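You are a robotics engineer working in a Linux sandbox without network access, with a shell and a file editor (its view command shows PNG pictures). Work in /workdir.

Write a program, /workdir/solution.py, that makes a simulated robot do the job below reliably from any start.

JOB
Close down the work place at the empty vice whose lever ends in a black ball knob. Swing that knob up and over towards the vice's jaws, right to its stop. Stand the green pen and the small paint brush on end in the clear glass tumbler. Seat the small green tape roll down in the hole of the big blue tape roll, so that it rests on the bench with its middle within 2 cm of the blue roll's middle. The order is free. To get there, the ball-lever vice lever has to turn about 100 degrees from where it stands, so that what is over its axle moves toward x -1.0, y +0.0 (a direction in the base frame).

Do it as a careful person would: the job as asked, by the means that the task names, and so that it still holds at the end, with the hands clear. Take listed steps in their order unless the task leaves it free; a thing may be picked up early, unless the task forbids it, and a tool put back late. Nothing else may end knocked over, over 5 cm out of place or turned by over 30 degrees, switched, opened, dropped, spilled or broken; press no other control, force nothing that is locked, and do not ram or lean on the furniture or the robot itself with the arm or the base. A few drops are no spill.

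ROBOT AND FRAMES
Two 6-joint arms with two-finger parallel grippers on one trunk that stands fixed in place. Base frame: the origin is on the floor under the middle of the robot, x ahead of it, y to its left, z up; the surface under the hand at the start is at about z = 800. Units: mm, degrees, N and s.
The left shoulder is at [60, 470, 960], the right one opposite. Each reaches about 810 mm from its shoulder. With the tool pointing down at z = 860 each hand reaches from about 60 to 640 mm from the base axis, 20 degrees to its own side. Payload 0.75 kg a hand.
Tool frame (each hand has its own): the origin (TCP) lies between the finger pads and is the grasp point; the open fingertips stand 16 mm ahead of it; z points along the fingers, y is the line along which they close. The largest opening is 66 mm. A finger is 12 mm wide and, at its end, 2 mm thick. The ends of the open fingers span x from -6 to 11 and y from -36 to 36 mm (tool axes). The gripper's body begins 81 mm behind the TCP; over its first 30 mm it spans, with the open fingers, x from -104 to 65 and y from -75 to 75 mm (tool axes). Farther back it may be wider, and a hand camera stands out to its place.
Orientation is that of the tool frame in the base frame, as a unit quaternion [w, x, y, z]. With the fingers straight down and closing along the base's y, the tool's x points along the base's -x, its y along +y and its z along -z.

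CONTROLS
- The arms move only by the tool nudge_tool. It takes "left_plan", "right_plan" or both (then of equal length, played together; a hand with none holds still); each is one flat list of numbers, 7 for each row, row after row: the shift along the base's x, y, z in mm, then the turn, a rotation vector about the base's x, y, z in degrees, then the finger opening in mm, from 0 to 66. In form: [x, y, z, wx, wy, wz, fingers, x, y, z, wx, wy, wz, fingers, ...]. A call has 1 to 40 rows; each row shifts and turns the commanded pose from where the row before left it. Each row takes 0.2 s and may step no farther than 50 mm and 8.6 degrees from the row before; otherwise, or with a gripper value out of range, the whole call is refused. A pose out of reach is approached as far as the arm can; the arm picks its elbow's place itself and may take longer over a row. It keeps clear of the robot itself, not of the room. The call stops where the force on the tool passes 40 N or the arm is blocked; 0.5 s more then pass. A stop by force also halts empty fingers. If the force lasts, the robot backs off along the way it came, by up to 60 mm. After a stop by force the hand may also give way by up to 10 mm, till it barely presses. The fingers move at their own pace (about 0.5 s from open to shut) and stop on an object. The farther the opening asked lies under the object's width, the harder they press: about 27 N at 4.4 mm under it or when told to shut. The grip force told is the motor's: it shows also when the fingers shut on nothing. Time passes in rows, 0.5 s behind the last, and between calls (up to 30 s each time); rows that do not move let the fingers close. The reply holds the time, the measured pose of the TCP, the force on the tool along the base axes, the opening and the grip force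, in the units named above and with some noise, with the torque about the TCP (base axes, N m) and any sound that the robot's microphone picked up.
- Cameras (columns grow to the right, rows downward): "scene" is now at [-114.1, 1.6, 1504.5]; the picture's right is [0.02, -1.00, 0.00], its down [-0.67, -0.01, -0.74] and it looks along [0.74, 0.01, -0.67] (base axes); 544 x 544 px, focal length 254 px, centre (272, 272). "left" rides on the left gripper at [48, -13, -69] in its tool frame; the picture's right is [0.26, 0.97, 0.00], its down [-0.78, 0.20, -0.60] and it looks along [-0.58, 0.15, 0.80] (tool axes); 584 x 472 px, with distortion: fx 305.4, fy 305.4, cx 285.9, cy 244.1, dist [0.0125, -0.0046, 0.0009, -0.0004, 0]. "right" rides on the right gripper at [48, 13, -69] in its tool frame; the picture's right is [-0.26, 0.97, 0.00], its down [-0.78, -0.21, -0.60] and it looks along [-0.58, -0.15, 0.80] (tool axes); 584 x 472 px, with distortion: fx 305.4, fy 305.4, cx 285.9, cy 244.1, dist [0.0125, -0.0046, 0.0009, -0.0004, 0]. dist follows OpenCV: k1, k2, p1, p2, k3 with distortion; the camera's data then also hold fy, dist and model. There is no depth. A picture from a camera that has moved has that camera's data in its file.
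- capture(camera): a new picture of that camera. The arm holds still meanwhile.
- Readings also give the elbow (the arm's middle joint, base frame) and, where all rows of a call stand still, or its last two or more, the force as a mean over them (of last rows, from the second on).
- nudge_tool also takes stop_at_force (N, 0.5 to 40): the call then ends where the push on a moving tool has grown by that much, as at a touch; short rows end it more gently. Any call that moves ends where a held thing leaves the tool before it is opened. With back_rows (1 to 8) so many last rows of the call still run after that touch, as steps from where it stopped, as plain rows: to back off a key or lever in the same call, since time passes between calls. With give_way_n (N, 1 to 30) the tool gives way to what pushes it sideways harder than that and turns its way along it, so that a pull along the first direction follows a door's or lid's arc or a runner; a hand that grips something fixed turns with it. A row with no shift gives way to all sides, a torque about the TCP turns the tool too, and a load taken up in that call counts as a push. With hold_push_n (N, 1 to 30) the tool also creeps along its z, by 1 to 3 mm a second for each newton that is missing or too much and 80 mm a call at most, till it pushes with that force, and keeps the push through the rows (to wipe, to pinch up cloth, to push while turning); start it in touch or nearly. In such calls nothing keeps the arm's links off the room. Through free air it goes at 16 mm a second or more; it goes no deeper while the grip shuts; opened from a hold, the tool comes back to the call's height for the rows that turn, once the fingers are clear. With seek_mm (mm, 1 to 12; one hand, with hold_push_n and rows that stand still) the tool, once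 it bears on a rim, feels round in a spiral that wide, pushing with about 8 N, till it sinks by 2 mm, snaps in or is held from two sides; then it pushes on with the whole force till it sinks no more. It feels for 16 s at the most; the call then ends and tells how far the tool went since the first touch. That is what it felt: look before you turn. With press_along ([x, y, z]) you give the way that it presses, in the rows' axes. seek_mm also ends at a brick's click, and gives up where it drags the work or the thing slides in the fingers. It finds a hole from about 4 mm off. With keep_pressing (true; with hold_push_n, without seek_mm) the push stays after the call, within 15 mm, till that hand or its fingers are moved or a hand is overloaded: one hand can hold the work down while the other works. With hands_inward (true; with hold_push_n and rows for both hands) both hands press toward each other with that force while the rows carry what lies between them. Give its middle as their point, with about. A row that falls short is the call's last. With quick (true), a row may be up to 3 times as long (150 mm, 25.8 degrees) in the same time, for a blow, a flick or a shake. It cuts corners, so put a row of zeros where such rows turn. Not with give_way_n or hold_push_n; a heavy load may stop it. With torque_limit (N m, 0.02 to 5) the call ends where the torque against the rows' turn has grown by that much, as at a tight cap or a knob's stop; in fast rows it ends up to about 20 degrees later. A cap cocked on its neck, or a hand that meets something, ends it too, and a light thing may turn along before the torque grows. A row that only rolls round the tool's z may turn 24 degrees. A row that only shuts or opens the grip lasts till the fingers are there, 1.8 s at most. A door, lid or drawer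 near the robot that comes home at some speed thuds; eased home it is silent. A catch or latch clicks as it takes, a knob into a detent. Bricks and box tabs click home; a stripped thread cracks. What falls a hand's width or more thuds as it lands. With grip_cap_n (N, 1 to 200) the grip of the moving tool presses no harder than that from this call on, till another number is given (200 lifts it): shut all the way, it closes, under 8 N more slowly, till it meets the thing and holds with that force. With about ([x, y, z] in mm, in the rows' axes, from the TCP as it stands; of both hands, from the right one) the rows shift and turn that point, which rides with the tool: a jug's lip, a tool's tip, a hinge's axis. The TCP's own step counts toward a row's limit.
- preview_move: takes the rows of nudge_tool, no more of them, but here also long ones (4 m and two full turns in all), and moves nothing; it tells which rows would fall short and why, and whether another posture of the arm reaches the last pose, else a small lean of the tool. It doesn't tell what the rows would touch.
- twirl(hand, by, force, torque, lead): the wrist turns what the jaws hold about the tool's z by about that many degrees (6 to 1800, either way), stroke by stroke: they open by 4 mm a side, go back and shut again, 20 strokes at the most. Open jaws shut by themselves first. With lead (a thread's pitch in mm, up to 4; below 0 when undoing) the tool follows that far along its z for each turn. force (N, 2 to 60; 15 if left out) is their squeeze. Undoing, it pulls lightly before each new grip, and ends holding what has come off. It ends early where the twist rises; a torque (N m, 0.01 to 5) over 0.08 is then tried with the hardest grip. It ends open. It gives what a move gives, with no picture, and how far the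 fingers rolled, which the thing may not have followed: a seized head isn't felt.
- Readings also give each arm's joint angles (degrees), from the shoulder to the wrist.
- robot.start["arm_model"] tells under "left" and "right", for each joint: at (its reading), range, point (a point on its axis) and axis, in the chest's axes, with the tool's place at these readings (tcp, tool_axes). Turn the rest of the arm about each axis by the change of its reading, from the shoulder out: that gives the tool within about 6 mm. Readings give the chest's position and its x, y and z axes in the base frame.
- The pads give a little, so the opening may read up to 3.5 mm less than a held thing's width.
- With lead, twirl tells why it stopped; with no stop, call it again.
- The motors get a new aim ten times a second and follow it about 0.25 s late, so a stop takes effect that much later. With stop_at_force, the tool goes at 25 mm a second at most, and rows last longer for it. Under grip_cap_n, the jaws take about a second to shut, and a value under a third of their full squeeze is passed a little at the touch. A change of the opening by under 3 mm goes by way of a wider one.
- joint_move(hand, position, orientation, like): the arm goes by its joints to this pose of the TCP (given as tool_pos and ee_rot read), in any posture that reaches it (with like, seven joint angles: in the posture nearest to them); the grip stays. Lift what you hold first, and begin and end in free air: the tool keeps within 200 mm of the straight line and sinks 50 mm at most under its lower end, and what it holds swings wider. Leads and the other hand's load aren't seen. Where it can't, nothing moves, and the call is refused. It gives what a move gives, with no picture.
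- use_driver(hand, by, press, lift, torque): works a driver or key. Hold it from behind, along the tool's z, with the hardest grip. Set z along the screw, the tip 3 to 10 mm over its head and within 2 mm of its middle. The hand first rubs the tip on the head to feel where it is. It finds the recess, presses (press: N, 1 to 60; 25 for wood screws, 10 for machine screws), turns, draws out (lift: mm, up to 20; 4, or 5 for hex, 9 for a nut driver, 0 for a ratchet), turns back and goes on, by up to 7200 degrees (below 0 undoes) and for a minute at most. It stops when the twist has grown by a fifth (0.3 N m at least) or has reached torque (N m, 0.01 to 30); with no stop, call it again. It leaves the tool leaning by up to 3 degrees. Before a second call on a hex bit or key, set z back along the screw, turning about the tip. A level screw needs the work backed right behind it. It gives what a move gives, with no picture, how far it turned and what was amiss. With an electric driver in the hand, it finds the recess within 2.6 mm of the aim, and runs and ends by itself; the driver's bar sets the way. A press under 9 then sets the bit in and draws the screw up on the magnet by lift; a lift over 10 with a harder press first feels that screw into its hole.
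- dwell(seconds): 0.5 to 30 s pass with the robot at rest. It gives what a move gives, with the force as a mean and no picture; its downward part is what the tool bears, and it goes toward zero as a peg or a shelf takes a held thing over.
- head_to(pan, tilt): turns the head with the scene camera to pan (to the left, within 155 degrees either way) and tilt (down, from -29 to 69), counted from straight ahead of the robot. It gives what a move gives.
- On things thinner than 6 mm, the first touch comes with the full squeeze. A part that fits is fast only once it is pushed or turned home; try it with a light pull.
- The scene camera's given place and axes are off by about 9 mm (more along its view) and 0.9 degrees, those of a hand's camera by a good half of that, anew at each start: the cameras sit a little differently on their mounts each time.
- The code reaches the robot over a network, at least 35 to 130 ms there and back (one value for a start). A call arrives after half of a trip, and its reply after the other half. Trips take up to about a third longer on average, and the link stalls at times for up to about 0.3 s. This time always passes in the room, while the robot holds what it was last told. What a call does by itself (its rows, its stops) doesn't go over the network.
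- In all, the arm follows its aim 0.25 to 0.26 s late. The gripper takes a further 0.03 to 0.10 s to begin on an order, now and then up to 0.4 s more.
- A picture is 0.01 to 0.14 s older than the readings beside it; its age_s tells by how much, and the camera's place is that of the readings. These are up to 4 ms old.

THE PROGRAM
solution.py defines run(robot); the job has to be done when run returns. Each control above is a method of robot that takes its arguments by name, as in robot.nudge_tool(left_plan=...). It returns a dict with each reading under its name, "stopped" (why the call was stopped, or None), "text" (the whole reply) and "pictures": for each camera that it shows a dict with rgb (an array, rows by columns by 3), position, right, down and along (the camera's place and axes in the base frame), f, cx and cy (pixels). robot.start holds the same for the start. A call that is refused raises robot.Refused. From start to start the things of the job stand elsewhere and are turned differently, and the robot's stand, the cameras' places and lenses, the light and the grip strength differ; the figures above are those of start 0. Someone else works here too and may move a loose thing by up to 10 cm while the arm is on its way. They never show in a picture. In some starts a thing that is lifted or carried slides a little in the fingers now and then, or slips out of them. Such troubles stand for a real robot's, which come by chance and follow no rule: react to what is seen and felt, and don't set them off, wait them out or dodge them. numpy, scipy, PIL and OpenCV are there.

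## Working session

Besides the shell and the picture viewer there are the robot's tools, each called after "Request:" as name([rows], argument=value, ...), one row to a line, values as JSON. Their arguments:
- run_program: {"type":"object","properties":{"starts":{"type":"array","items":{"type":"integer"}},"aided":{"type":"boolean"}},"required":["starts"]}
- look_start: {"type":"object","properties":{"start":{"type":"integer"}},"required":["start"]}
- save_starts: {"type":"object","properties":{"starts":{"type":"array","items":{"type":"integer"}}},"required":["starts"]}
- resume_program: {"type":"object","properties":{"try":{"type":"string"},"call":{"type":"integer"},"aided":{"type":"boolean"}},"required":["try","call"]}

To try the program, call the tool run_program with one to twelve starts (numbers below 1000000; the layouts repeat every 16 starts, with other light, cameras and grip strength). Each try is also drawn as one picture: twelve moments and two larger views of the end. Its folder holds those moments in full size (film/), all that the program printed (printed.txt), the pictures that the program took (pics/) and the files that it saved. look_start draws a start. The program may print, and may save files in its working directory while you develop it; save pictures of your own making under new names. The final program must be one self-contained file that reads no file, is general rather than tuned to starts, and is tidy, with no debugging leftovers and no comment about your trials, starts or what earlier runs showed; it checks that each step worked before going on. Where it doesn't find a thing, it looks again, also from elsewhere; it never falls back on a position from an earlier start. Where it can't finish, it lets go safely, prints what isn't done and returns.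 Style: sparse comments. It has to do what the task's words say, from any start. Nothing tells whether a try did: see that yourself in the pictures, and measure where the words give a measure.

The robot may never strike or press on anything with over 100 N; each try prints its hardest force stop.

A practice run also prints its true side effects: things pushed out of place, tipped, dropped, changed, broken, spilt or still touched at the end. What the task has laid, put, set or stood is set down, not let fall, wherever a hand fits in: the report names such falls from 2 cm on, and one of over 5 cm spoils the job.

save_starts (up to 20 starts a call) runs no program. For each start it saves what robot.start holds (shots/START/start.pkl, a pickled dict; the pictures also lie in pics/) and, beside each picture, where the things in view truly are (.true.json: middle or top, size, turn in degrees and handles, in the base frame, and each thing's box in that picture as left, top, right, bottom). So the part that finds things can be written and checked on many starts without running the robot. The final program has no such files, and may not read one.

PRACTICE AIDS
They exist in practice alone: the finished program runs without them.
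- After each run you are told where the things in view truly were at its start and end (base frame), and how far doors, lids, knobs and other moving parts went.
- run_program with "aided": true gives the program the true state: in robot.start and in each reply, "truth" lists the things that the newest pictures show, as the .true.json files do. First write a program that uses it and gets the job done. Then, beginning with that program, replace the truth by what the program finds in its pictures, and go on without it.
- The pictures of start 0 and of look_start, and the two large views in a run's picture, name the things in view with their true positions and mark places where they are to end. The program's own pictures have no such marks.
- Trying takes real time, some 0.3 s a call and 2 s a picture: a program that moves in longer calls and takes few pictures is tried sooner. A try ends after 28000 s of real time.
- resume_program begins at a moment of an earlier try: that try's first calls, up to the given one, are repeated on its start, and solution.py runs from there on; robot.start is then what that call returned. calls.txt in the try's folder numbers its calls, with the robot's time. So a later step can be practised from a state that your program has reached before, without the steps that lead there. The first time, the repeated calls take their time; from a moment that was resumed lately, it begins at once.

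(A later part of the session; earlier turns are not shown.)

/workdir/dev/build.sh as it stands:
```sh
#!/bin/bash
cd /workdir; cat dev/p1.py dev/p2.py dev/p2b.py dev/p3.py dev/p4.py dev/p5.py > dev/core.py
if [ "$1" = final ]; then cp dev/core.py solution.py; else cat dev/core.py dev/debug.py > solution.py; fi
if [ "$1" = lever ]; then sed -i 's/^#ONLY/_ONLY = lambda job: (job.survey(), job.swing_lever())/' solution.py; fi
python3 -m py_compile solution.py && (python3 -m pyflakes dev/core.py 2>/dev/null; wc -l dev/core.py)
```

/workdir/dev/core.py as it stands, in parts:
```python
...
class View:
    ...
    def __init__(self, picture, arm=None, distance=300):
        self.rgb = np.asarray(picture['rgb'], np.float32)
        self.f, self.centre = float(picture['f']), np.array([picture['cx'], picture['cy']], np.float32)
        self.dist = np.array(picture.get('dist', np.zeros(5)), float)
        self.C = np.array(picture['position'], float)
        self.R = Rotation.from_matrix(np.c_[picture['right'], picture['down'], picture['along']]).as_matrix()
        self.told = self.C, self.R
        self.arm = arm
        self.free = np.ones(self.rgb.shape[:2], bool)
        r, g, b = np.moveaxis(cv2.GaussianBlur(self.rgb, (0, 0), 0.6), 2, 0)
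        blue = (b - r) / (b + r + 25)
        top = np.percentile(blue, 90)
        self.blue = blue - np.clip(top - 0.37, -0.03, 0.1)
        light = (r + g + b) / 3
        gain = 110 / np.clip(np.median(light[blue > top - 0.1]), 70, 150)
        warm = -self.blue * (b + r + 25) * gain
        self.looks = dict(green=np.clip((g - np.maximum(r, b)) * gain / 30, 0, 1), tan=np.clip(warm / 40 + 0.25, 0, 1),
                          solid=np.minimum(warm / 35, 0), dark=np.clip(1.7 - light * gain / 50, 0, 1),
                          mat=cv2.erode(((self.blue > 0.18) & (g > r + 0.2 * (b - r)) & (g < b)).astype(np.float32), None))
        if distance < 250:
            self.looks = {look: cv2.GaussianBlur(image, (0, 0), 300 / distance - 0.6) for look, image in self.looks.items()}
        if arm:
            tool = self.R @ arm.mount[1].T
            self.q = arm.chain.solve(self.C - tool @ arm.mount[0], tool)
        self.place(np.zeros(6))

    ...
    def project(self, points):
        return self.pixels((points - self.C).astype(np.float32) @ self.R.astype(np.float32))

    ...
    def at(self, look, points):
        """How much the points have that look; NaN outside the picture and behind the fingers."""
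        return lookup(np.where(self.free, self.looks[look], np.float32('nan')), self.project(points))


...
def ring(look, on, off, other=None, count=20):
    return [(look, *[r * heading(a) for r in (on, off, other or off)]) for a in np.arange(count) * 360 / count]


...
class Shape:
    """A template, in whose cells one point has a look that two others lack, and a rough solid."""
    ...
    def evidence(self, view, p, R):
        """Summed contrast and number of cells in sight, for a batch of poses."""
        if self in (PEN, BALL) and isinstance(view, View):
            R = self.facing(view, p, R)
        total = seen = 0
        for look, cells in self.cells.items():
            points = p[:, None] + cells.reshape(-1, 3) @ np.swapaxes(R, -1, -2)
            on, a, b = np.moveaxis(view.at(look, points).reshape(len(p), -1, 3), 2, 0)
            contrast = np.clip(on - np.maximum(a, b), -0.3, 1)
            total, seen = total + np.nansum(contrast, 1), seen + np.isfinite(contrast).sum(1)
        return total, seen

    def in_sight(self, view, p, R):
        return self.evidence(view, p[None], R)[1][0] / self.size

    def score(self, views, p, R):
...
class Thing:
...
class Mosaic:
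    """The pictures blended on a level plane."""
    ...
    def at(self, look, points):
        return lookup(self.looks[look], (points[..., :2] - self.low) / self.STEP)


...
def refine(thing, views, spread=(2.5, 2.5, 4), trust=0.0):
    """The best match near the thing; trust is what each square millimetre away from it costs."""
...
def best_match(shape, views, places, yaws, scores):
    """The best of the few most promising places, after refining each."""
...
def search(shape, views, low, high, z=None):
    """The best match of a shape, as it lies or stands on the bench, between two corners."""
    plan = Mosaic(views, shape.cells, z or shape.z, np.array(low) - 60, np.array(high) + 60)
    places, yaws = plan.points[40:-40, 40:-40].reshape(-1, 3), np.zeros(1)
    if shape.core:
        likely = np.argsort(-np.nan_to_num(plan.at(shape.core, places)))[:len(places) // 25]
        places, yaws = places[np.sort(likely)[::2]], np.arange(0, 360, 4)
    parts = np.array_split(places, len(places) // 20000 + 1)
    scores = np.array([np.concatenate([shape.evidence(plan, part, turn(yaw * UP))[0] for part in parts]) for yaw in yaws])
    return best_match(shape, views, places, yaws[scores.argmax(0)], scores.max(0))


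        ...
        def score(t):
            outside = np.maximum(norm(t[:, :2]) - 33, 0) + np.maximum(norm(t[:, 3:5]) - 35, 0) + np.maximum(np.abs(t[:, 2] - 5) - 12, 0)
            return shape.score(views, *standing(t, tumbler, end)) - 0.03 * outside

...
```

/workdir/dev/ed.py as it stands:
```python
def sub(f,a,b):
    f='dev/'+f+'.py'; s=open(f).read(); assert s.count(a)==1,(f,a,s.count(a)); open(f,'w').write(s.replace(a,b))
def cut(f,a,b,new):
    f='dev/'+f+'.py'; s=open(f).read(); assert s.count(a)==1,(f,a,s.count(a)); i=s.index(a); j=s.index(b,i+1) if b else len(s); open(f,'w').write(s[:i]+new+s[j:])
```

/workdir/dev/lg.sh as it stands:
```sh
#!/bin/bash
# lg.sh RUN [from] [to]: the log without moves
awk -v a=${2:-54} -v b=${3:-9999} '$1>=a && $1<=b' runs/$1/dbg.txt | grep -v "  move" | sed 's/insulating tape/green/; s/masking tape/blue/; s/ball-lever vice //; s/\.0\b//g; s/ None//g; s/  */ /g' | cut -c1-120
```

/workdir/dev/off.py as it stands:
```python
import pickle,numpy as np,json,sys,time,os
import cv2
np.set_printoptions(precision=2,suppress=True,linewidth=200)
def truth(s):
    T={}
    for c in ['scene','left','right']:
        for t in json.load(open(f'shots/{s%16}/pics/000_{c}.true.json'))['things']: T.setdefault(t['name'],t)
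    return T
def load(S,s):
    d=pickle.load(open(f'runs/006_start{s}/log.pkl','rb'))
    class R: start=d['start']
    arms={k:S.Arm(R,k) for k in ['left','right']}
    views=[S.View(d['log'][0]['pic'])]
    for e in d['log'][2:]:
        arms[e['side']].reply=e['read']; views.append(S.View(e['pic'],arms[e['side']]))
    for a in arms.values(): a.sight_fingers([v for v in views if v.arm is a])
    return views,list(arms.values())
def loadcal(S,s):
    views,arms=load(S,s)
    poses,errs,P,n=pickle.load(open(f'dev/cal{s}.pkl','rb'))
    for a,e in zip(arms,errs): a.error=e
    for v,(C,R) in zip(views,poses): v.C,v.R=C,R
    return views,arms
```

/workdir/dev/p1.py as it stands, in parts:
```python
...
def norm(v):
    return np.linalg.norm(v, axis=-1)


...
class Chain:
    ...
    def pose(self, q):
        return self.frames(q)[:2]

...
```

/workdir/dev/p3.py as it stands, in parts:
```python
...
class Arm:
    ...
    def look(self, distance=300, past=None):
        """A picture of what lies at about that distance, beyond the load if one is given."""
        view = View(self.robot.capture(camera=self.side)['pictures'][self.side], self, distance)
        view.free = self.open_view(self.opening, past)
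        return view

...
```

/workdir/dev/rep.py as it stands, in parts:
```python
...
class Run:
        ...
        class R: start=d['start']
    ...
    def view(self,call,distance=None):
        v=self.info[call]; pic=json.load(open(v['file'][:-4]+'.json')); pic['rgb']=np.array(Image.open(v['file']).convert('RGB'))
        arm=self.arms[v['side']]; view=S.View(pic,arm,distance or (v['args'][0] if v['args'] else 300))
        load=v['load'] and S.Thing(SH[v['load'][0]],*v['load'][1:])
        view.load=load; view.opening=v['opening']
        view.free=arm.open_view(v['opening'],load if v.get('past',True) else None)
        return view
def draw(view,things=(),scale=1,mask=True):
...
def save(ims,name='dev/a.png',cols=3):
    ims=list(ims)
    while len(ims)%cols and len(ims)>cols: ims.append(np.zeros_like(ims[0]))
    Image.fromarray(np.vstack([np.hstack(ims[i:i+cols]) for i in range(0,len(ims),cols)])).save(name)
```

Request:
run_program(starts=[3,5,8], aided=true)

```text
start 3: the program ran to its end; ended at 441 s after 273 calls; force stops 0; side effects: none; picture: runs/012_start3/film.png
truly, at the start (base frame, mm): ball-lever vice lever middle [620.0, 113.0, 924.0], turned to 100.0 degrees (shut 0.0, open 100.0); green pen middle [419.0, -120.0, 804.0], turned 29.0 degrees; tumbler middle [294.0, -99.0, 846.0], turned 12.0 degrees; paint brush middle [271.0, -269.0, 806.0], turned 73.0 degrees; insulating tape middle [254.0, 438.0, 809.0], turned -168.0 degrees; ball-lever vice jaw middle [433.0, 113.0, 879.0], slid to -12.0 (shut -14.0, open 2.0); masking tape middle [261.0, 236.0, 812.0], turned 180.0 degrees; insulation slip middle [394.0, 165.0, 800.0], turned 170.0 degrees; wound stator middle [478.0, 408.0, 898.0], turned -179.0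 degrees; wound stator middle [522.0, 409.0, 935.0], turned 91.0 degrees; wound stator middle [434.0, 409.0, 861.0], turned 179.0 degrees; wound stator middle [566.0, 408.0, 972.0], turned -90.0 degrees; wound stator middle [390.0, 408.0, 824.0], turned -89.0 degrees; wound stator middle [522.0, 409.0, 861.0], turned 178.0 degrees; wound stator middle [566.0, 407.0, 898.0], turned 90.0 degrees; wound stator middle [478.0, 407.0, 824.0], turned 179.0 degrees
truly, at the end (base frame, mm): ball-lever vice lever middle [526.0, 113.0, 925.0], turned to -6.0 degrees (shut 0.0, open 100.0); green pen middle [315.0, -80.0, 877.0], turned -22.0 degrees; tumbler middle [294.0, -99.0, 846.0], turned 12.0 degrees; paint brush middle [313.0, -101.0, 876.0], turned 175.0 degrees; insulating tape middle [261.0, 234.0, 809.0], turned -108.0 degrees; slotted stator middle [391.0, -610.0, 908.0], turned -117.0 degrees; wound stator middle [471.0, 500.0, 898.0], turned -88.0 degrees; wound stator middle [514.0, 500.0, 935.0], turned 179.0 degrees; wound stator middle [427.0, 499.0, 861.0], turned -91.0 degrees; wound stator middle [478.0, 408.0, 898.0], turned -179.0 degrees; wound stator middle [434.0, 409.0, 861.0], turned 179.0 degrees; wound stator middle [522.0, 409.0, 935.0], turned 91.0 degrees; wound stator middle [558.0, 500.0, 972.0], turned -92.0 degrees; wound stator middle [383.0, 500.0, 824.0], turned -90.0 degrees; wound stator middle [390.0, 408.0, 824.0], turned -89.0 degrees; wound stator middle [566.0, 408.0, 972.0], turned -90.0 degrees
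truly, parts that move: ball-lever vice lever turns from 0 (shut) to 100 (open) degrees: 100 at the start, -6 to 100 on the way, -6 at the end; ball-lever vice jaw slides from -14 (shut) to 2 (open) mm: -12 at the start, -12 to 0.7 on the way, 0.7 at the end; red-grip vice lever turns from 0 (shut) to 100 (open) degrees: -0.8 at the start, -0.8 to -0.8 on the way, -0.8 at the end; spray trigger turns from 0 (shut) to 20 (open) degrees: -0 at the start, -0 to -0 on the way, -0 at the end
the ball knob is not where it seemed to be
the ball knob has moved
The work place is closed down.

start 5: the program ran to its end; ended at 353 s after 206 calls; force stops 0; side effects: none; picture: runs/012_start5/film.png
truly, at the start (base frame, mm): ball-lever vice lever middle [620.0, -87.0, 924.0], turned to 100.0 degrees (shut 0.0, open 100.0); green pen middle [401.0, -229.0, 804.0], turned -71.0 degrees; tumbler middle [278.0, -183.0, 846.0], turned 166.0 degrees; paint brush middle [331.0, -391.0, 806.0], turned 71.0 degrees; insulating tape middle [240.0, 210.0, 809.0], turned -142.0 degrees; bare core middle [511.0, 536.0, 908.0], turned -167.0 degrees; bare core middle [524.0, 439.0, 908.0], turned -104.0 degrees; ball-lever vice jaw middle [433.0, -87.0, 879.0], slid to -12.0 (shut -14.0, open 2.0); wound stator middle [514.0, 300.0, 935.0], turned 179.0 degrees; wound stator middle [471.0, 300.0, 898.0], turned -88.0 degrees; bare core middle [511.0, 537.0, 877.0], turned -110.0 degrees; bare core middle [522.0, 438.0, 877.0], turned -170.0 degrees; wound stator middle [558.0, 300.0, 972.0], turned -92.0 degrees; wound stator middle [427.0, 299.0, 861.0], turned -91.0 degrees; slot tamper middle [387.0, 519.0, 802.0], turned -90.0 degrees; bare core middle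 [601.0, 520.0, 939.0], turned -115.0 degrees
truly, at the end (base frame, mm): ball-lever vice lever middle [526.0, -87.0, 925.0], turned to -6.0 degrees (shut 0.0, open 100.0); green pen middle [300.0, -203.0, 878.0], turned 22.0 degrees; tumbler middle [278.0, -183.0, 846.0], turned 166.0 degrees; paint brush middle [297.0, -183.0, 876.0], turned 179.0 degrees; insulating tape middle [411.0, 30.0, 809.0], turned -125.0 degrees; bare core middle [511.0, 536.0, 908.0], turned -167.0 degrees; bare core middle [524.0, 439.0, 908.0], turned -104.0 degrees; slot tamper middle [387.0, 519.0, 802.0], turned -90.0 degrees; bare core middle [511.0, 537.0, 877.0], turned -110.0 degrees; wound stator middle [471.0, 300.0, 898.0], turned -88.0 degrees; wound stator middle [514.0, 300.0, 935.0], turned 179.0 degrees; wound stator middle [427.0, 299.0, 861.0], turned -91.0 degrees; bare core middle [522.0, 438.0, 877.0], turned -170.0 degrees; wound stator middle [558.0, 300.0, 972.0], turned -92.0 degrees; insulation slip middle [411.0, 387.0, 800.0], turned -155.0 degrees; wound stator middle [383.0, 300.0, 824.0], turned -90.0 degrees
truly, parts that move: ball-lever vice lever turns from 0 (shut) to 100 (open) degrees: 100 at the start, -6 to 100 on the way, -6 at the end; ball-lever vice jaw slides from -14 (shut) to 2 (open) mm: -12 at the start, -12 to 0.7 on the way, 0.7 at the end; spray trigger turns from 0 (shut) to 20 (open) degrees: -0 at the start, -0 to -0 on the way, -0 at the end; red-grip vice lever turns from 0 (shut) to 100 (open) degrees: -0.8 at the start, -0.8 to -0.8 on the way, -0.8 at the end
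The work place is closed down.

start 8: the program ran to its end; ended at 432 s after 257 calls; force stops 0; side effects: none; picture: runs/012_start8/film.png
truly, at the start (base frame, mm): ball-lever vice lever middle [620.0, 113.0, 924.0], turned to 100.0 degrees (shut 0.0, open 100.0); green pen middle [420.0, -131.0, 804.0], turned -92.0 degrees; tumbler middle [305.0, 39.0, 846.0], turned -109.0 degrees; paint brush middle [323.0, -364.0, 806.0], turned 173.0 degrees; insulating tape middle [247.0, 363.0, 809.0], turned 53.0 degrees; ball-lever vice jaw middle [433.0, 113.0, 879.0], slid to -12.0 (shut -14.0, open 2.0); bare core middle [511.0, 736.0, 908.0], turned -167.0 degrees; slot tamper middle [387.0, 719.0, 802.0], turned -90.0 degrees; bare core middle [524.0, 639.0, 908.0], turned -104.0 degrees; wound stator middle [427.0, 499.0, 861.0], turned -91.0 degrees; wound stator middle [471.0, 500.0, 898.0], turned -88.0 degrees; bare core middle [511.0, 737.0, 877.0], turned -110.0 degrees; wound stator middle [383.0, 500.0, 824.0], turned -90.0 degrees; insulation slip middle [411.0, 587.0, 800.0], turned -155.0 degrees; bare core middle [522.0, 638.0, 877.0], turned -170.0 degrees; wound stator middle [514.0, 500.0, 935.0], turned 179.0 degrees
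truly, at the end (base frame, mm): ball-lever vice lever middle [526.0, 113.0, 925.0], turned to -6.0 degrees (shut 0.0, open 100.0); green pen middle [312.0, 55.0, 869.0], turned 104.0 degrees; tumbler middle [305.0, 39.0, 846.0], turned -109.0 degrees; paint brush middle [290.0, 64.0, 889.0], turned -60.0 degrees; insulating tape middle [387.0, 251.0, 809.0], turned 100.0 degrees; slotted stator middle [391.0, -610.0, 908.0], turned -117.0 degrees; wound stator middle [471.0, 500.0, 898.0], turned -88.0 degrees; wound stator middle [514.0, 500.0, 935.0], turned 179.0 degrees; wound stator middle [427.0, 499.0, 861.0], turned -91.0 degrees; wound stator middle [478.0, 408.0, 898.0], turned -179.0 degrees; wound stator middle [434.0, 409.0, 861.0], turned 179.0 degrees; wound stator middle [522.0, 409.0, 935.0], turned 91.0 degrees; wound stator middle [558.0, 500.0, 972.0], turned -92.0 degrees; wound stator middle [383.0, 500.0, 824.0], turned -90.0 degrees; wound stator middle [390.0, 408.0, 824.0], turned -89.0 degrees; wound stator middle [566.0, 408.0, 972.0], turned -90.0 degrees
truly, parts that move: ball-lever vice lever turns from 0 (shut) to 100 (open) degrees: 100 at the start, -6 to 100 on the way, -6 at the end; ball-lever vice jaw slides from -14 (shut) to 2 (open) mm: -12 at the start, -12 to 0.7 on the way, 0.7 at the end; spray trigger turns from 0 (shut) to 20 (open) degrees: -0 at the start, -0 to -0 on the way, -0 at the end; red-grip vice lever turns from 0 (shut) to 100 (open) degrees: -0.8 at the start, -0.8 to -0.8 on the way, -0.8 at the end
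the tumbler is not where it seemed to be
The work place is closed down.
```

```bash
cd /workdir && cp dev/core.py dev/core_012.py && dev/lg.sh 012_start3 54 | grep -v "TRUE green \|TRUE lever" | awk '{if($2=="TRUE"&&last==$3$4){hold=$0}else{if(hold)print hold; hold=""; print}; last=($2=="TRUE")?$3$4:""}' | cut -c1-100
```

```text
 60 search -> <blue roll [257.9 238.5 824.5] ax[100 0 0] s0.95>
 66 search -> <green roll [245.8 439.5 819.6] ax[100 0 0] s0.97>
 66 picking -> (left [269.6 439.5 826.1] # 0.00)
 68 confirm -> <green roll [246.2 439.6 819.6] ax[100 0 0] s0.89>
 73 squeeze (0,) o 12.6 gf 33.3 shift [ 0.3 -0.3 0.2]
 75 check_load -> <green roll [ 0.6 -23.7 6.5] ax[ 0 100 0] s0.77>
 75 pick (green roll) -> left
 77 check_load -> <green roll [ 0.4 -23.6 6.5] ax[ 0 100 0] s0.77>
 80 confirm -> <blue roll [259.4 238.7 824.5] ax[100 0 0] s0.70>
 83 carried -> <green roll [258.6 235.5 819.6] ax[51 86 0] s1.00>
 84 TRUE blue [264, 241, 812] 0 -180 [800, 825]
 84 squeeze (17.4,) o 17.5 gf 0 shift [ 0. 0.4 -0.4]
 85 let_go (left 5 (45 0)) ->
 85 place (left) ->
 91 search -> <blue roll [261.6 244. 824.4] ax[100 0 0] s0.81>
 91 search -> <green roll [258.2 237.4 820.6] ax[100 0 0] s0.95>
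 91 is_put (green roll) -> .
 91 picking -> (right [ 257.2 -321.3 819.7] # 102.00)
 98 search -> <tumbler [295.7 -94.8 893.1] ax[100 0 0] s0.77>
104 search -> <brush [ 265.9 -291.7 806. ] ax[28 96 0] s0.89>
104 picking -> (right [ 256.7 -323.4 816.1] # 102.00)
106 confirm -> <brush [ 266.1 -292. 806. ] ax[28 96 0] s0.82>
115 TRUE paint brush [272, -269, 807] 3 72 [800, 813]
115 squeeze (0,) o 20.5 gf 32.9 shift [ 1.3 -0.2 0.1]
116 TRUE paint brush [272, -268, 846] 3 72 [840, 853]
117 TRUE paint brush [272, -268, 847] 3 72 [840, 853]
117 check_load -> <brush [21.3 0.5 26.5] ax[83 2 56] s0.83>
117 pick (brush) -> right
118 TRUE paint brush [252, -180, 989] 48 -162 [928, 1050]
122 TRUE paint brush [301, -7, 932] 33 158 [885, 980]
123 search -> <tumbler [296.2 -94.5 892.5] ax[100 0 0] s0.87>
124 TRUE paint brush [313, -99, 995] 76 178 [918, 1071]
125 TRUE paint brush [313, -99, 994] 76 179 [918, 1070]
125 check_load -> <brush [22.2 0.3 26.9] ax[82 2 57] s0.77>
126 TRUE paint brush [314, -100, 904] 75 179 [828, 980]
130 TRUE paint brush [313, -99, 887] 74 178 [811, 962]
131 confirm -> <tumbler [298.4 -95.6 892.5] ax[100 0 0] s0.77>
131 carried -> <brush [324.3 -94.7 914. ] ax[-21 0 -98] s1.00>
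132 TRUE paint brush [313, -101, 876] 55 175 [810, 943]
132 squeeze (34.5,) o 34.6 gf 0 shift [-0.9 -0.5 -3.1]
133 let_go (right 14 (0 55)) ->
133 place (right) ->
139 search -> <tumbler [295.5 -94.8 893.3] ax[100 0 0] s0.68>
139 search_tumbler -> <brush [329.9 -97.7 899.9] ax[-60 5 -80] s0.83>
139 is_put (brush) -> .
139 picking -> (right [462. -90.2 816. ] # -63.00)
145 search -> <pen [ 416.4 -115.9 805.2] ax[87 49 0] s0.96>
145 picking -> (right [462.5 -89.8 818.1] # -63.00)
147 confirm -> <pen [ 417.3 -115.5 805.2] ax[87 50 0] s0.85>
152 squeeze (0,) o 7.6 gf 33.1 shift [0.3 0.2 0.3]
154 check_load -> <pen [53.7 0.3 17.7] ax[-100 0 -7] s0.73>
154 pick (pen) -> right
160 search -> <tumbler [295.6 -93.8 894.7] ax[100 0 0] s0.50>
162 check_load -> <pen [53.8 0.2 18.8] ax[-100 0 -10] s0.72>
169 confirm -> <tumbler [296.4 -95.2 894.7] ax[100 0 0] s0.15>
169 carried -> <pen [305.2 -71.4 876.5] ax[20 -5 98] s1.00>
170 squeeze (21.6,) o 21.4 gf 0 shift [ 0.1 -0.3 -1.5]
171 let_go (right 14 (0 55)) ->
171 place (right) ->
177 search -> <tumbler [295. -94.5 894.2] ax[100 0 0] s0.59>
177 search_tumbler -> <pen [313.2 -75. 874.7] ax[-38 15 -92] s0.71>
177 is_put (pen) -> .
184 search_knob -> <ball knob [ 687.2 -12.1 1009. ] ax[100 0 0] s0.59>
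190 search_knob -> <ball knob [ 535.7 -29.5 1010.4] ax[100 0 0] s0.62>
196 search_knob -> <ball knob [ 730. 124.4 1003.4] ax[100 0 0] s0.43>
202 search_knob -> <ball knob [ 455.1 220.2 1002.7] ax[100 0 0] s0.34>
208 search_knob -> <ball knob [ 732.1 124.8 1002.2] ax[100 0 0] s0.23>
214 search_knob -> <ball knob [ 537.3 494.3 1003.9] ax[100 0 0] s0.31>
214 swing_lever RAISED Trouble('the ball knob is not where it seemed to be')
220 search_knob -> <ball knob [ 443. 373.5 1005.3] ax[100 0 0] s0.44>
226 search_knob -> <ball knob [ 484.2 372.2 1010.3] ax[100 0 0] s0.53>
232 search_knob -> <ball knob [559.3 163.9 998.1] ax[100 0 0] s0.40>
238 confirm RAISED Trouble('the ball knob has moved')
238 swing_lever RAISED Trouble('the ball knob has moved')
244 search_knob -> <ball knob [ 732.5 125. 1002.9] ax[100 0 0] s0.48>
247 confirm -> <ball knob [ 733.1 127.1 1004.2] ax[100 0 0] s0.25>
250 squeeze (0,) o 32.2 gf 33.1 shift [-0.9 -0.8 1.3]
264 squeeze (66,) o 66.1 gf 0.2 shift [-0.3 0.5 -2.1]
271 search_knob -> <ball knob [ 417.9 119.1 1010.6] ax[100 0 0] s0.46>
271 swing_lever () ->
273 errors [-0.2 0.7 -0.2 -2.4 2.3 -0.5 0.1 -0.5 1.2 0.1 -0.2 0. -7. 0.2 -5.2 -0.2 0.5 -0.4] [ 0.3 0
```

View /workdir/runs/012_start8/film.png

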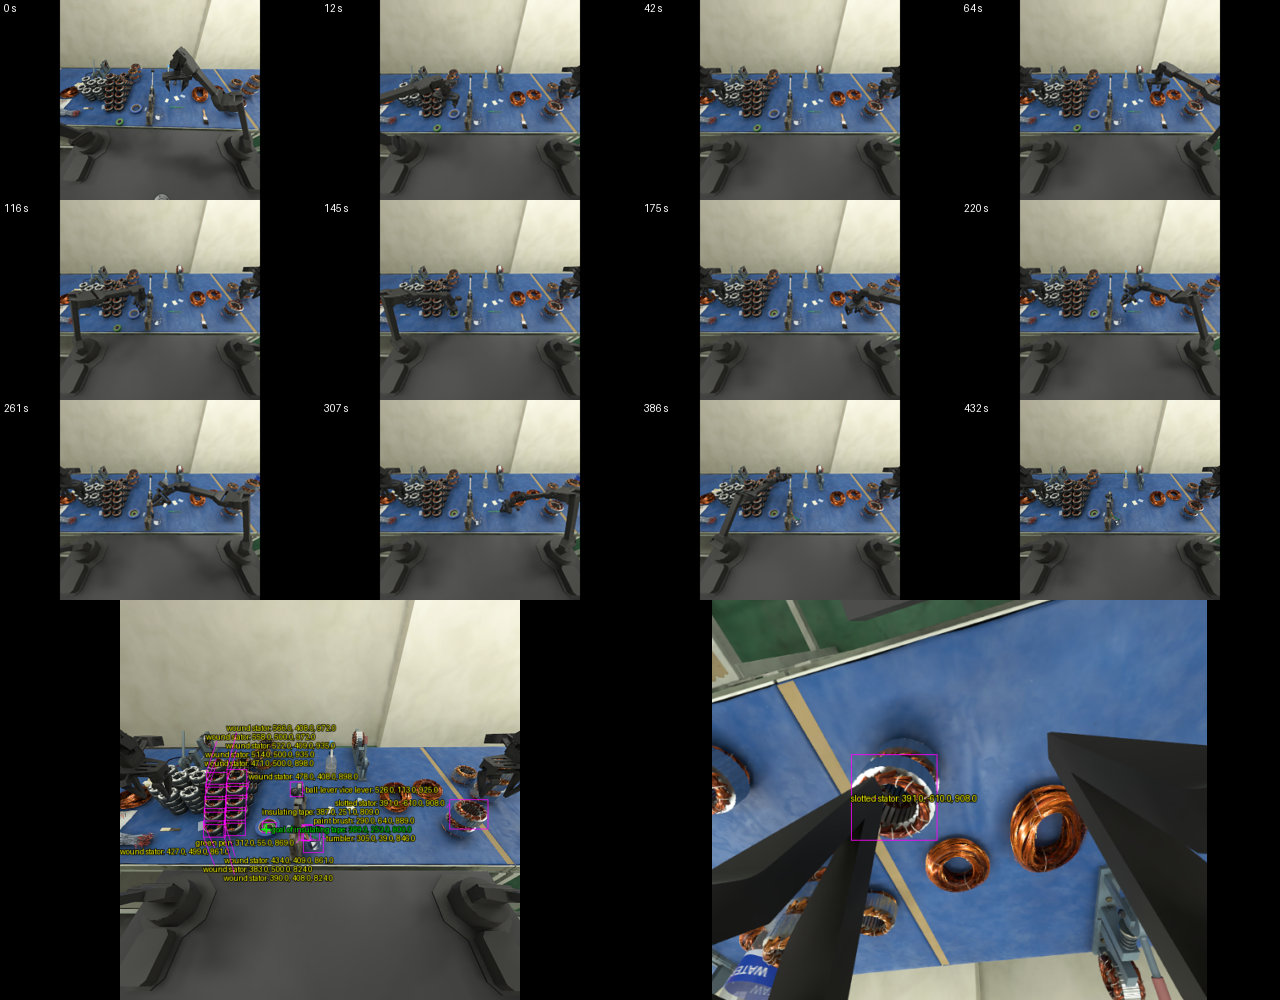

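```bash
cd /workdir && cat > dev/lg.sh <<'E'
#!/bin/bash
# lg.sh RUN [from] [to]: the log without moves; of successive TRUE lines of a thing only the last
awk -v a=${2:-54} -v b=${3:-9999} '$1>=a && $1<=b' runs/$1/dbg.txt | grep -v "  move\|let_go\| place (\|carried\|picking" | sed 's/insulating tape/green/; s/masking tape/blue/; s/ball-lever vice //; s/\.0\b//g; s/ None//g; s/  */ /g; s/ax\[ *100 0 0\] //; s/ shift.*//' | awk '{if($2=="TRUE"&&last==$3){hold=$0}else{if(hold)print hold; hold=""; if($2=="TRUE")hold=$0; else print}; last=($2=="TRUE")?$3:""} END{if(hold)print hold}' | cut -c1-110
E
dev/lg.sh 012_start8 90 225
```

```text
 96 search -> <tumbler [305.5 38.6 893.5] s0.32>
102 search -> <brush [ 348.8 -368.7 806.8] ax[-99 13 0] s0.91>
107 confirm -> <brush [ 349.4 -369.5 806.8] ax[-99 13 0] s0.85>
113 TRUE paint brush [323, -363, 806] 1 173 [800, 812]
113 squeeze (0,) o 20.6 gf 24
114 TRUE paint brush [322, -362, 845] 1 173 [839, 851]
115 check_load -> <brush [25.8 -0.2 16.1] ax[99 -1 15] s0.82>
115 pick (brush) -> right
120 TRUE paint brush [392, -8, 901] 71 -58 [826, 976]
121 search -> <tumbler [305.5 37.9 892.3] s0.17>
126 TRUE paint brush [409, -80, 1025] 42 -80 [969, 1080]
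127 search -> <tumbler [306.5 33.5 896.4] s0.13>
132 TRUE paint brush [320, -62, 941] 29 -20 [899, 983]
133 search -> <tumbler [306. 36. 895.] s0.20>
138 TRUE paint brush [309, -48, 1074] 4 1 [1062, 1086]
139 search -> <tumbler [305.2 36.5 893.5] s0.21>
144 TRUE paint brush [387, 0, 900] 83 -58 [822, 977]
145 search -> <tumbler [305.1 36.1 894.9] s0.16>
150 TRUE paint brush [308, -152, 957] 74 -38 [882, 1033]
151 search -> <tumbler [306.4 33.5 896.1] s0.12>
151 place RAISED Trouble('the tumbler is not where it seemed to be')
156 TRUE paint brush [311, -62, 924] 44 -20 [866, 982]
157 search -> <tumbler [305.6 36.1 895. ] s0.21>
159 TRUE paint brush [285, 68, 991] 93 136 [913, 1068]
159 check_load -> <brush [25.8 0.2 18.4] ax[97 2 23] s0.54>
161 TRUE paint brush [290, 64, 994] 88 -35 [917, 1071]
162 TRUE tumbler [305, 39, 846] 0 -108 [800, 892]
163 TRUE paint brush [290, 62, 903] 86 -50 [826, 981]
164 TRUE tumbler [305, 39, 846] 0 -109 [800, 892]
165 TRUE paint brush [291, 62, 889] 85 -56 [811, 966]
166 confirm -> <tumbler [306.5 39.8 895. ] s0.62>
167 TRUE paint brush [291, 63, 889] 85 -60 [812, 966]
167 squeeze (34.6,) o 34.6 gf 0.2
174 search -> <tumbler [305.6 38.7 894.2] s0.33>
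174 search_tumbler -> <brush [291.5 64.5 917.9] ax[ 5 -12 -99] s0.58>
174 is_put (brush) -> .
180 search -> <pen [ 420.2 -130.1 804.5] ax[ -4 -100 0] s0.95>
182 confirm -> <pen [ 419.6 -129.8 804.5] ax[ -4 -100 0] s0.88>
187 TRUE green pen [421, -131, 805] 1 -91 [800, 809]
187 squeeze (0,) o 7.3 gf 23.1
188 TRUE green pen [421, -130, 844] 1 -91 [839, 848]
189 check_load -> <pen [39.6 -0.2 41.6] ax[-84 0 -54] s0.79>
189 pick (pen) -> right
194 TRUE green pen [283, -44, 912] 64 42 [849, 975]
195 search -> <tumbler [307.6 38.3 893.1] s0.33>
197 TRUE green pen [328, 32, 982] 79 15 [914, 1050]
197 check_load -> <pen [38.6 0.4 39. ] ax[-85 -1 -52] s0.77>
200 TRUE green pen [331, 33, 879] 79 15 [812, 947]
200 TRUE paint brush [291, 64, 889] 84 -60 [812, 966]
201 confirm -> <tumbler [310.6 39. 893.1] s0.41>
202 TRUE green pen [312, 55, 869] 82 104 [811, 928]
202 TRUE paint brush [290, 64, 889] 83 -60 [811, 966]
202 squeeze (21.3,) o 21.3 gf 0
209 search -> <tumbler [307.3 37.9 894.2] s0.33>
209 search_tumbler -> <pen [315.7 50.1 867.9] ax[-11 59 80] s0.71>
209 is_put (pen) -> .
216 search_knob -> <ball knob [ 651.4 9.7 1003.4] s0.51>
222 search_knob -> <ball knob [ 733.9 108.3 1005.8] s0.51>
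```

```bash
cd /workdir && cat > dev/t6.py <<'E'
from rep import *
r=Run('012_start8')
t=S.Thing(S.TUMBLER,np.array([305.5,38.6,893.5]))
ims=[]
for c in (92,94,96,117,119,121):
    v=r.view(c); s=S.refine(t,[v],(2,2,1e-3)); print(c,round(t.shape.in_sight(v,t.p,t.R),2),s.p,round(s.score,2), round(t.shape.score([v],t.p[None],t.R)[0],2))
    im=draw(v,[t] if c in (92,117) else [],2,mask=False); u=(v.project(t.p)*2).astype(int); im=np.pad(im,((250,250),(250,250),(0,0)))[u[1]+50:u[1]+450,u[0]+50:u[0]+450]; ims.append(im)
save(ims)
E
python3 dev/t6.py
```

```text
92 0.85 [306.62  39.81 893.5 ] 0.34 0.33
94 1.0 [305.42  38.54 893.5 ] 0.37 0.36
96 1.0 [305.    38.08 893.5 ] 0.22 0.21
117 0.62 [305.99  31.69 893.5 ] 0.01 -0.12
119 0.94 [305.3   36.91 893.5 ] 0.48 0.21
121 0.77 [308.33  34.67 893.5 ] 0.06 -0.09
```

View /workdir/dev/a.png

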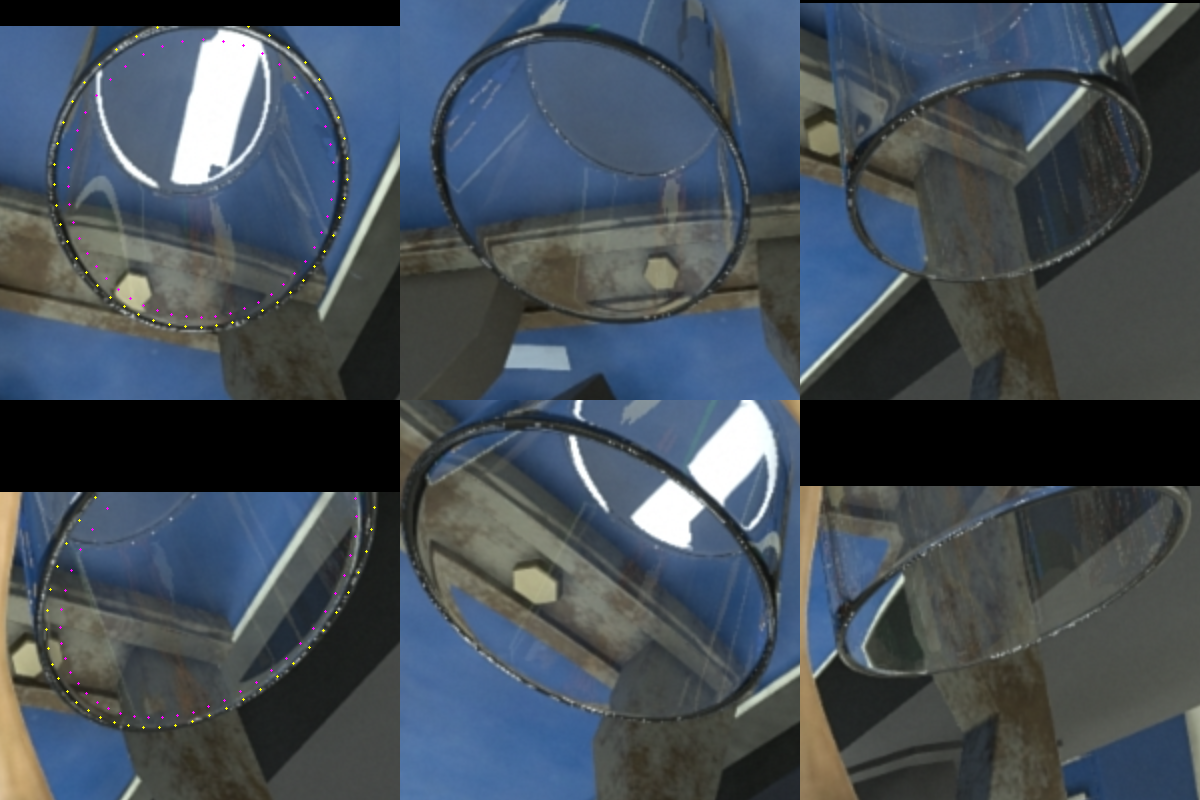

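```bash
cd /workdir && python3 - <<'E'
import sys; sys.path.insert(0,'dev')
from ed import *
sub('p2',"dark=np.clip(1.7 - light * gain / 50, 0, 1),","dark=np.clip(1.7 - light * gain / 50, 0, 1),\n                          shade=-np.log(light * gain + 10) / 0.4,")
sub('p2b','''            on, a, b = np.moveaxis(view.at(look, points).reshape(len(p), -1, 3), 2, 0)
            contrast = np.clip(on - np.maximum(a, b), -0.3, 1)
''','''            on, a, b = np.moveaxis([view.at(one, points).reshape(len(p), -1, 3) for one in look.split(' or ')], 3, 0)
            contrast = np.clip((on - np.maximum(a, b)).max(0), -0.3, 1)
''')
sub('p2b',"Mosaic(views, shape.cells,","Mosaic(views, set(' or '.join(shape.cells).split(' or ')),")
E
dev/build.sh >/dev/null; cat > dev/t8.py <<'E'
from rep import *
from off import loadcal
import re
def T(look): return S.Shape('tumbler',92,0.2,S.ring(look,38,34.5,41.5,48),wall=(38,1.5))
V=[T('solid'),T('shade'),T('solid or shade')]
def false(sh,views,p,lo,hi):
    plan=S.Mosaic(views,{'solid','shade'},892,np.array(lo)-60,np.array(hi)+60)
    places=plan.points[40:-40,40:-40].reshape(-1,3); places=places[S.norm(places-p)>25]
    sc=np.concatenate([sh.evidence(plan,part,np.eye(3))[0] for part in np.array_split(places,len(places)//20000+1)])
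    return S.best_match(sh,views,places,np.zeros(len(places)),sc).score
if sys.argv[1]=='a':
  for s in range(1,13):
    views,arms=loadcal(S,s); t=S.search(V[0],views,(200,-700),(580,700))
    print(s,t.p,*['%.2f/%.2f'%(S.refine(S.Thing(sh,t.p),views).score,false(sh,views,t.p,(200,-700),(580,700))) for sh in V])
else:
  for run in ('012_start3','012_start5','012_start8'):
    r=Run(run)
    for l in open(r.dir+'/dbg.txt'):
        m=re.match(r' *(\d+) search  -> <tumbler \[(.*?)\]',l)
        if m and int(m[1])>54:
            c=int(m[1]); p=np.array(m[2].split(),float); views=[r.view(k) for k in (c-4,c-2,c)]
            print(run,c,*['%s %.2f/%.2f'%(t.p.round(),t.score,false(sh,views,p,p[:2]-120,p[:2]+120)) for sh in V for t in [S.refine(S.Thing(sh,p),views)]])
E
export OMP_NUM_THREADS=1; python3 dev/t8.py a > /tmp/a.txt & python3 dev/t8.py b; wait; cat /tmp/a.txt
```

```text
012_start3 98 [296. -95. 893.] 0.77/0.25 [295. -95. 894.] 0.72/0.53 [295. -95. 894.] 0.83/0.31
012_start3 123 [296. -94. 893.] 0.88/0.48 [296. -94. 893.] 0.76/0.47 [296. -95. 892.] 0.91/0.53
012_start3 139 [296. -95. 893.] 0.68/0.12 [295. -94. 894.] 0.61/0.14 [295. -95. 894.] 0.75/0.53
012_start3 160 [296. -94. 895.] 0.50/0.30 [296. -93. 895.] 0.59/0.18 [295. -94. 895.] 0.68/0.28
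012_start3 177 [295. -95. 894.] 0.59/0.07 [295. -95. 894.] 0.53/0.54 [295. -94. 894.] 0.66/0.54
012_start5 99 [ 279. -184.  895.] 0.79/0.32 [ 279. -184.  895.] 0.67/0.23 [ 279. -184.  895.] 0.84/0.35
012_start5 121 [ 280. -184.  893.] 0.47/0.27 [ 280. -183.  893.] 0.60/0.31 [ 280. -184.  893.] 0.73/0.41
012_start5 137 [ 279. -184.  895.] 0.64/0.19 [ 279. -184.  894.] 0.53/0.20 [ 279. -184.  895.] 0.70/0.31
012_start5 156 [ 280. -185.  893.] 0.33/0.11 [ 280. -184.  895.] 0.42/0.09 [ 280. -184.  895.] 0.57/0.12
012_start5 170 [ 279. -184.  894.] 0.59/0.07 [ 279. -184.  895.] 0.55/0.15 [ 279. -184.  895.] 0.67/0.35
012_start8 96 [305.  39. 893.] 0.32/0.22 [306.  40. 892.] 0.39/0.19 [306.  39. 893.] 0.54/0.28
012_start8 121 [305.  38. 892.] 0.17/0.31 [306.  37. 892.] 0.16/0.23 [305.  38. 892.] 0.32/0.23
012_start8 127 [307.  33. 896.] 0.13/0.10 [307.  38. 894.] 0.15/0.19 [307.  37. 894.] 0.28/0.25
012_start8 133 [306.  36. 895.] 0.19/0.10 [306.  35. 896.] 0.23/0.36 [306.  35. 895.] 0.35/0.40
012_start8 139 [305.  36. 894.] 0.21/0.08 [305.  36. 894.] 0.36/0.13 [305.  36. 893.] 0.53/0.18
012_start8 145 [305.  36. 895.] 0.16/0.26 [305.  35. 897.] 0.19/0.29 [305.  35. 897.] 0.30/0.42
012_start8 151 [306.  34. 896.] 0.12/0.10 [307.  38. 894.] 0.14/0.14 [308.  37. 894.] 0.28/0.22
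012_start8 157 [306.  36. 895.] 0.21/0.12 [305.  35. 896.] 0.17/0.32 [306.  36. 895.] 0.34/0.24
012_start8 174 [306.  39. 894.] 0.33/0.31 [306.  38. 894.] 0.27/0.17 [306.  39. 894.] 0.50/0.18
012_start8 195 [308.  38. 893.] 0.33/0.11 [309.  39. 891.] 0.39/0.10 [308.  39. 892.] 0.53/0.16
012_start8 209 [307.  38. 894.] 0.33/0.22 [307.  38. 894.] 0.38/0.25 [307.  38. 894.] 0.53/0.39
1 [ 301.74 -102.28  892.64] 0.57/0.00 0.50/0.12 0.65/0.23
2 [ 248.92 -239.94  891.66] 0.42/0.03 0.46/0.13 0.59/0.16
3 [296.39 -95.77 892.36] 0.56/0.09 0.47/0.13 0.62/0.24
4 [310.05  -7.07 891.02] 0.56/-0.01 0.49/0.09 0.67/0.21
5 [ 278.46 -183.47  891.07] 0.49/0.13 0.47/0.07 0.59/0.15
6 [296.42 -11.05 891.96] 0.46/0.03 0.42/0.14 0.59/0.26
7 [419.98 -41.26 890.69] 0.54/0.04 0.50/0.14 0.70/0.26
8 [308.07  37.43 889.25] 0.41/0.04 0.49/0.13 0.62/0.20
9 [408.74  26.19 892.57] 0.60/0.02 0.55/0.06 0.74/0.17
10 [ 300.37 -281.    891.76] 0.53/0.04 0.50/0.10 0.65/0.16
11 [ 338.25 -163.84  890.25] 0.47/0.01 0.49/0.11 0.66/0.15
12 [ 361.69 -158.    893.47] 0.42/-0.00 0.42/0.14 0.57/0.16
```

```bash
cd /workdir && cat > dev/t6.py <<'E'
from rep import *
r=Run('012_start8')
ims=[]
for c in (115,139,159,189,197):
    v=r.view(c); arm=v.arm; p,R=arm.pose(v.q); t=S.Thing(v.load.shape,p+R@v.load.p,R@v.load.R)
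    ims.append(draw(v,[t],1,mask=False))
save(ims)
import re
last=None
for l in open(r.dir+'/dbg.txt'):
    m=re.match(r' *(\d+) +TRUE paint brush \[(.*?)\]',l)
    if m: last=np.array(m[2].split(','),float)
    m=re.match(r' *(\d+) ',l); c=int(m[1])
    for k in (c,c+1):
      if k in r.info and 114<k<167 and 'move' in l and k==c+1:
        v=r.info[k]; p,R=r.arms[v['side']].pose(v['q']); d=R.T@(last-p)-[0,0,11]; print(k,d.round(),round(np.degrees(np.arctan2(d[2],d[0]))),end=' | ')
E
python3 dev/t6.py
```

```text
115 [54.  2.  5.] 5 | 117 [53.  1. 13.] 14 | 119 [54. -0. 13.] 13 | 121 [54.  0. 15.] 15 | 123 [53. -1. 15.] 16 | 125 [55. -1. 14.] 14 | 127 [53.  1. 13.] 14 | 129 [54.  0. 14.] 14 | 131 [56. -0. 13.] 14 | 133 [54. -1. 15.] 16 | 135 [54. -1. 15.] 15 | 137 [54. -2. 17.] 18 | 139 [52. -1. 20.] 21 | 141 [52. -1. 23.] 24 | 143 [50.  0. 24.] 26 | 145 [51.  1. 25.] 26 | 147 [50. -1. 26.] 27 | 149 [49.  1. 28.] 29 | 151 [51.  0. 30.] 30 | 153 [51.  0. 30.] 31 | 155 [50.  1. 31.] 32 | 157 [50. -0. 29.] 30 | 159 [52.  3. 27.] 27 | 166 [54.  2. 22.] 22 | 
```

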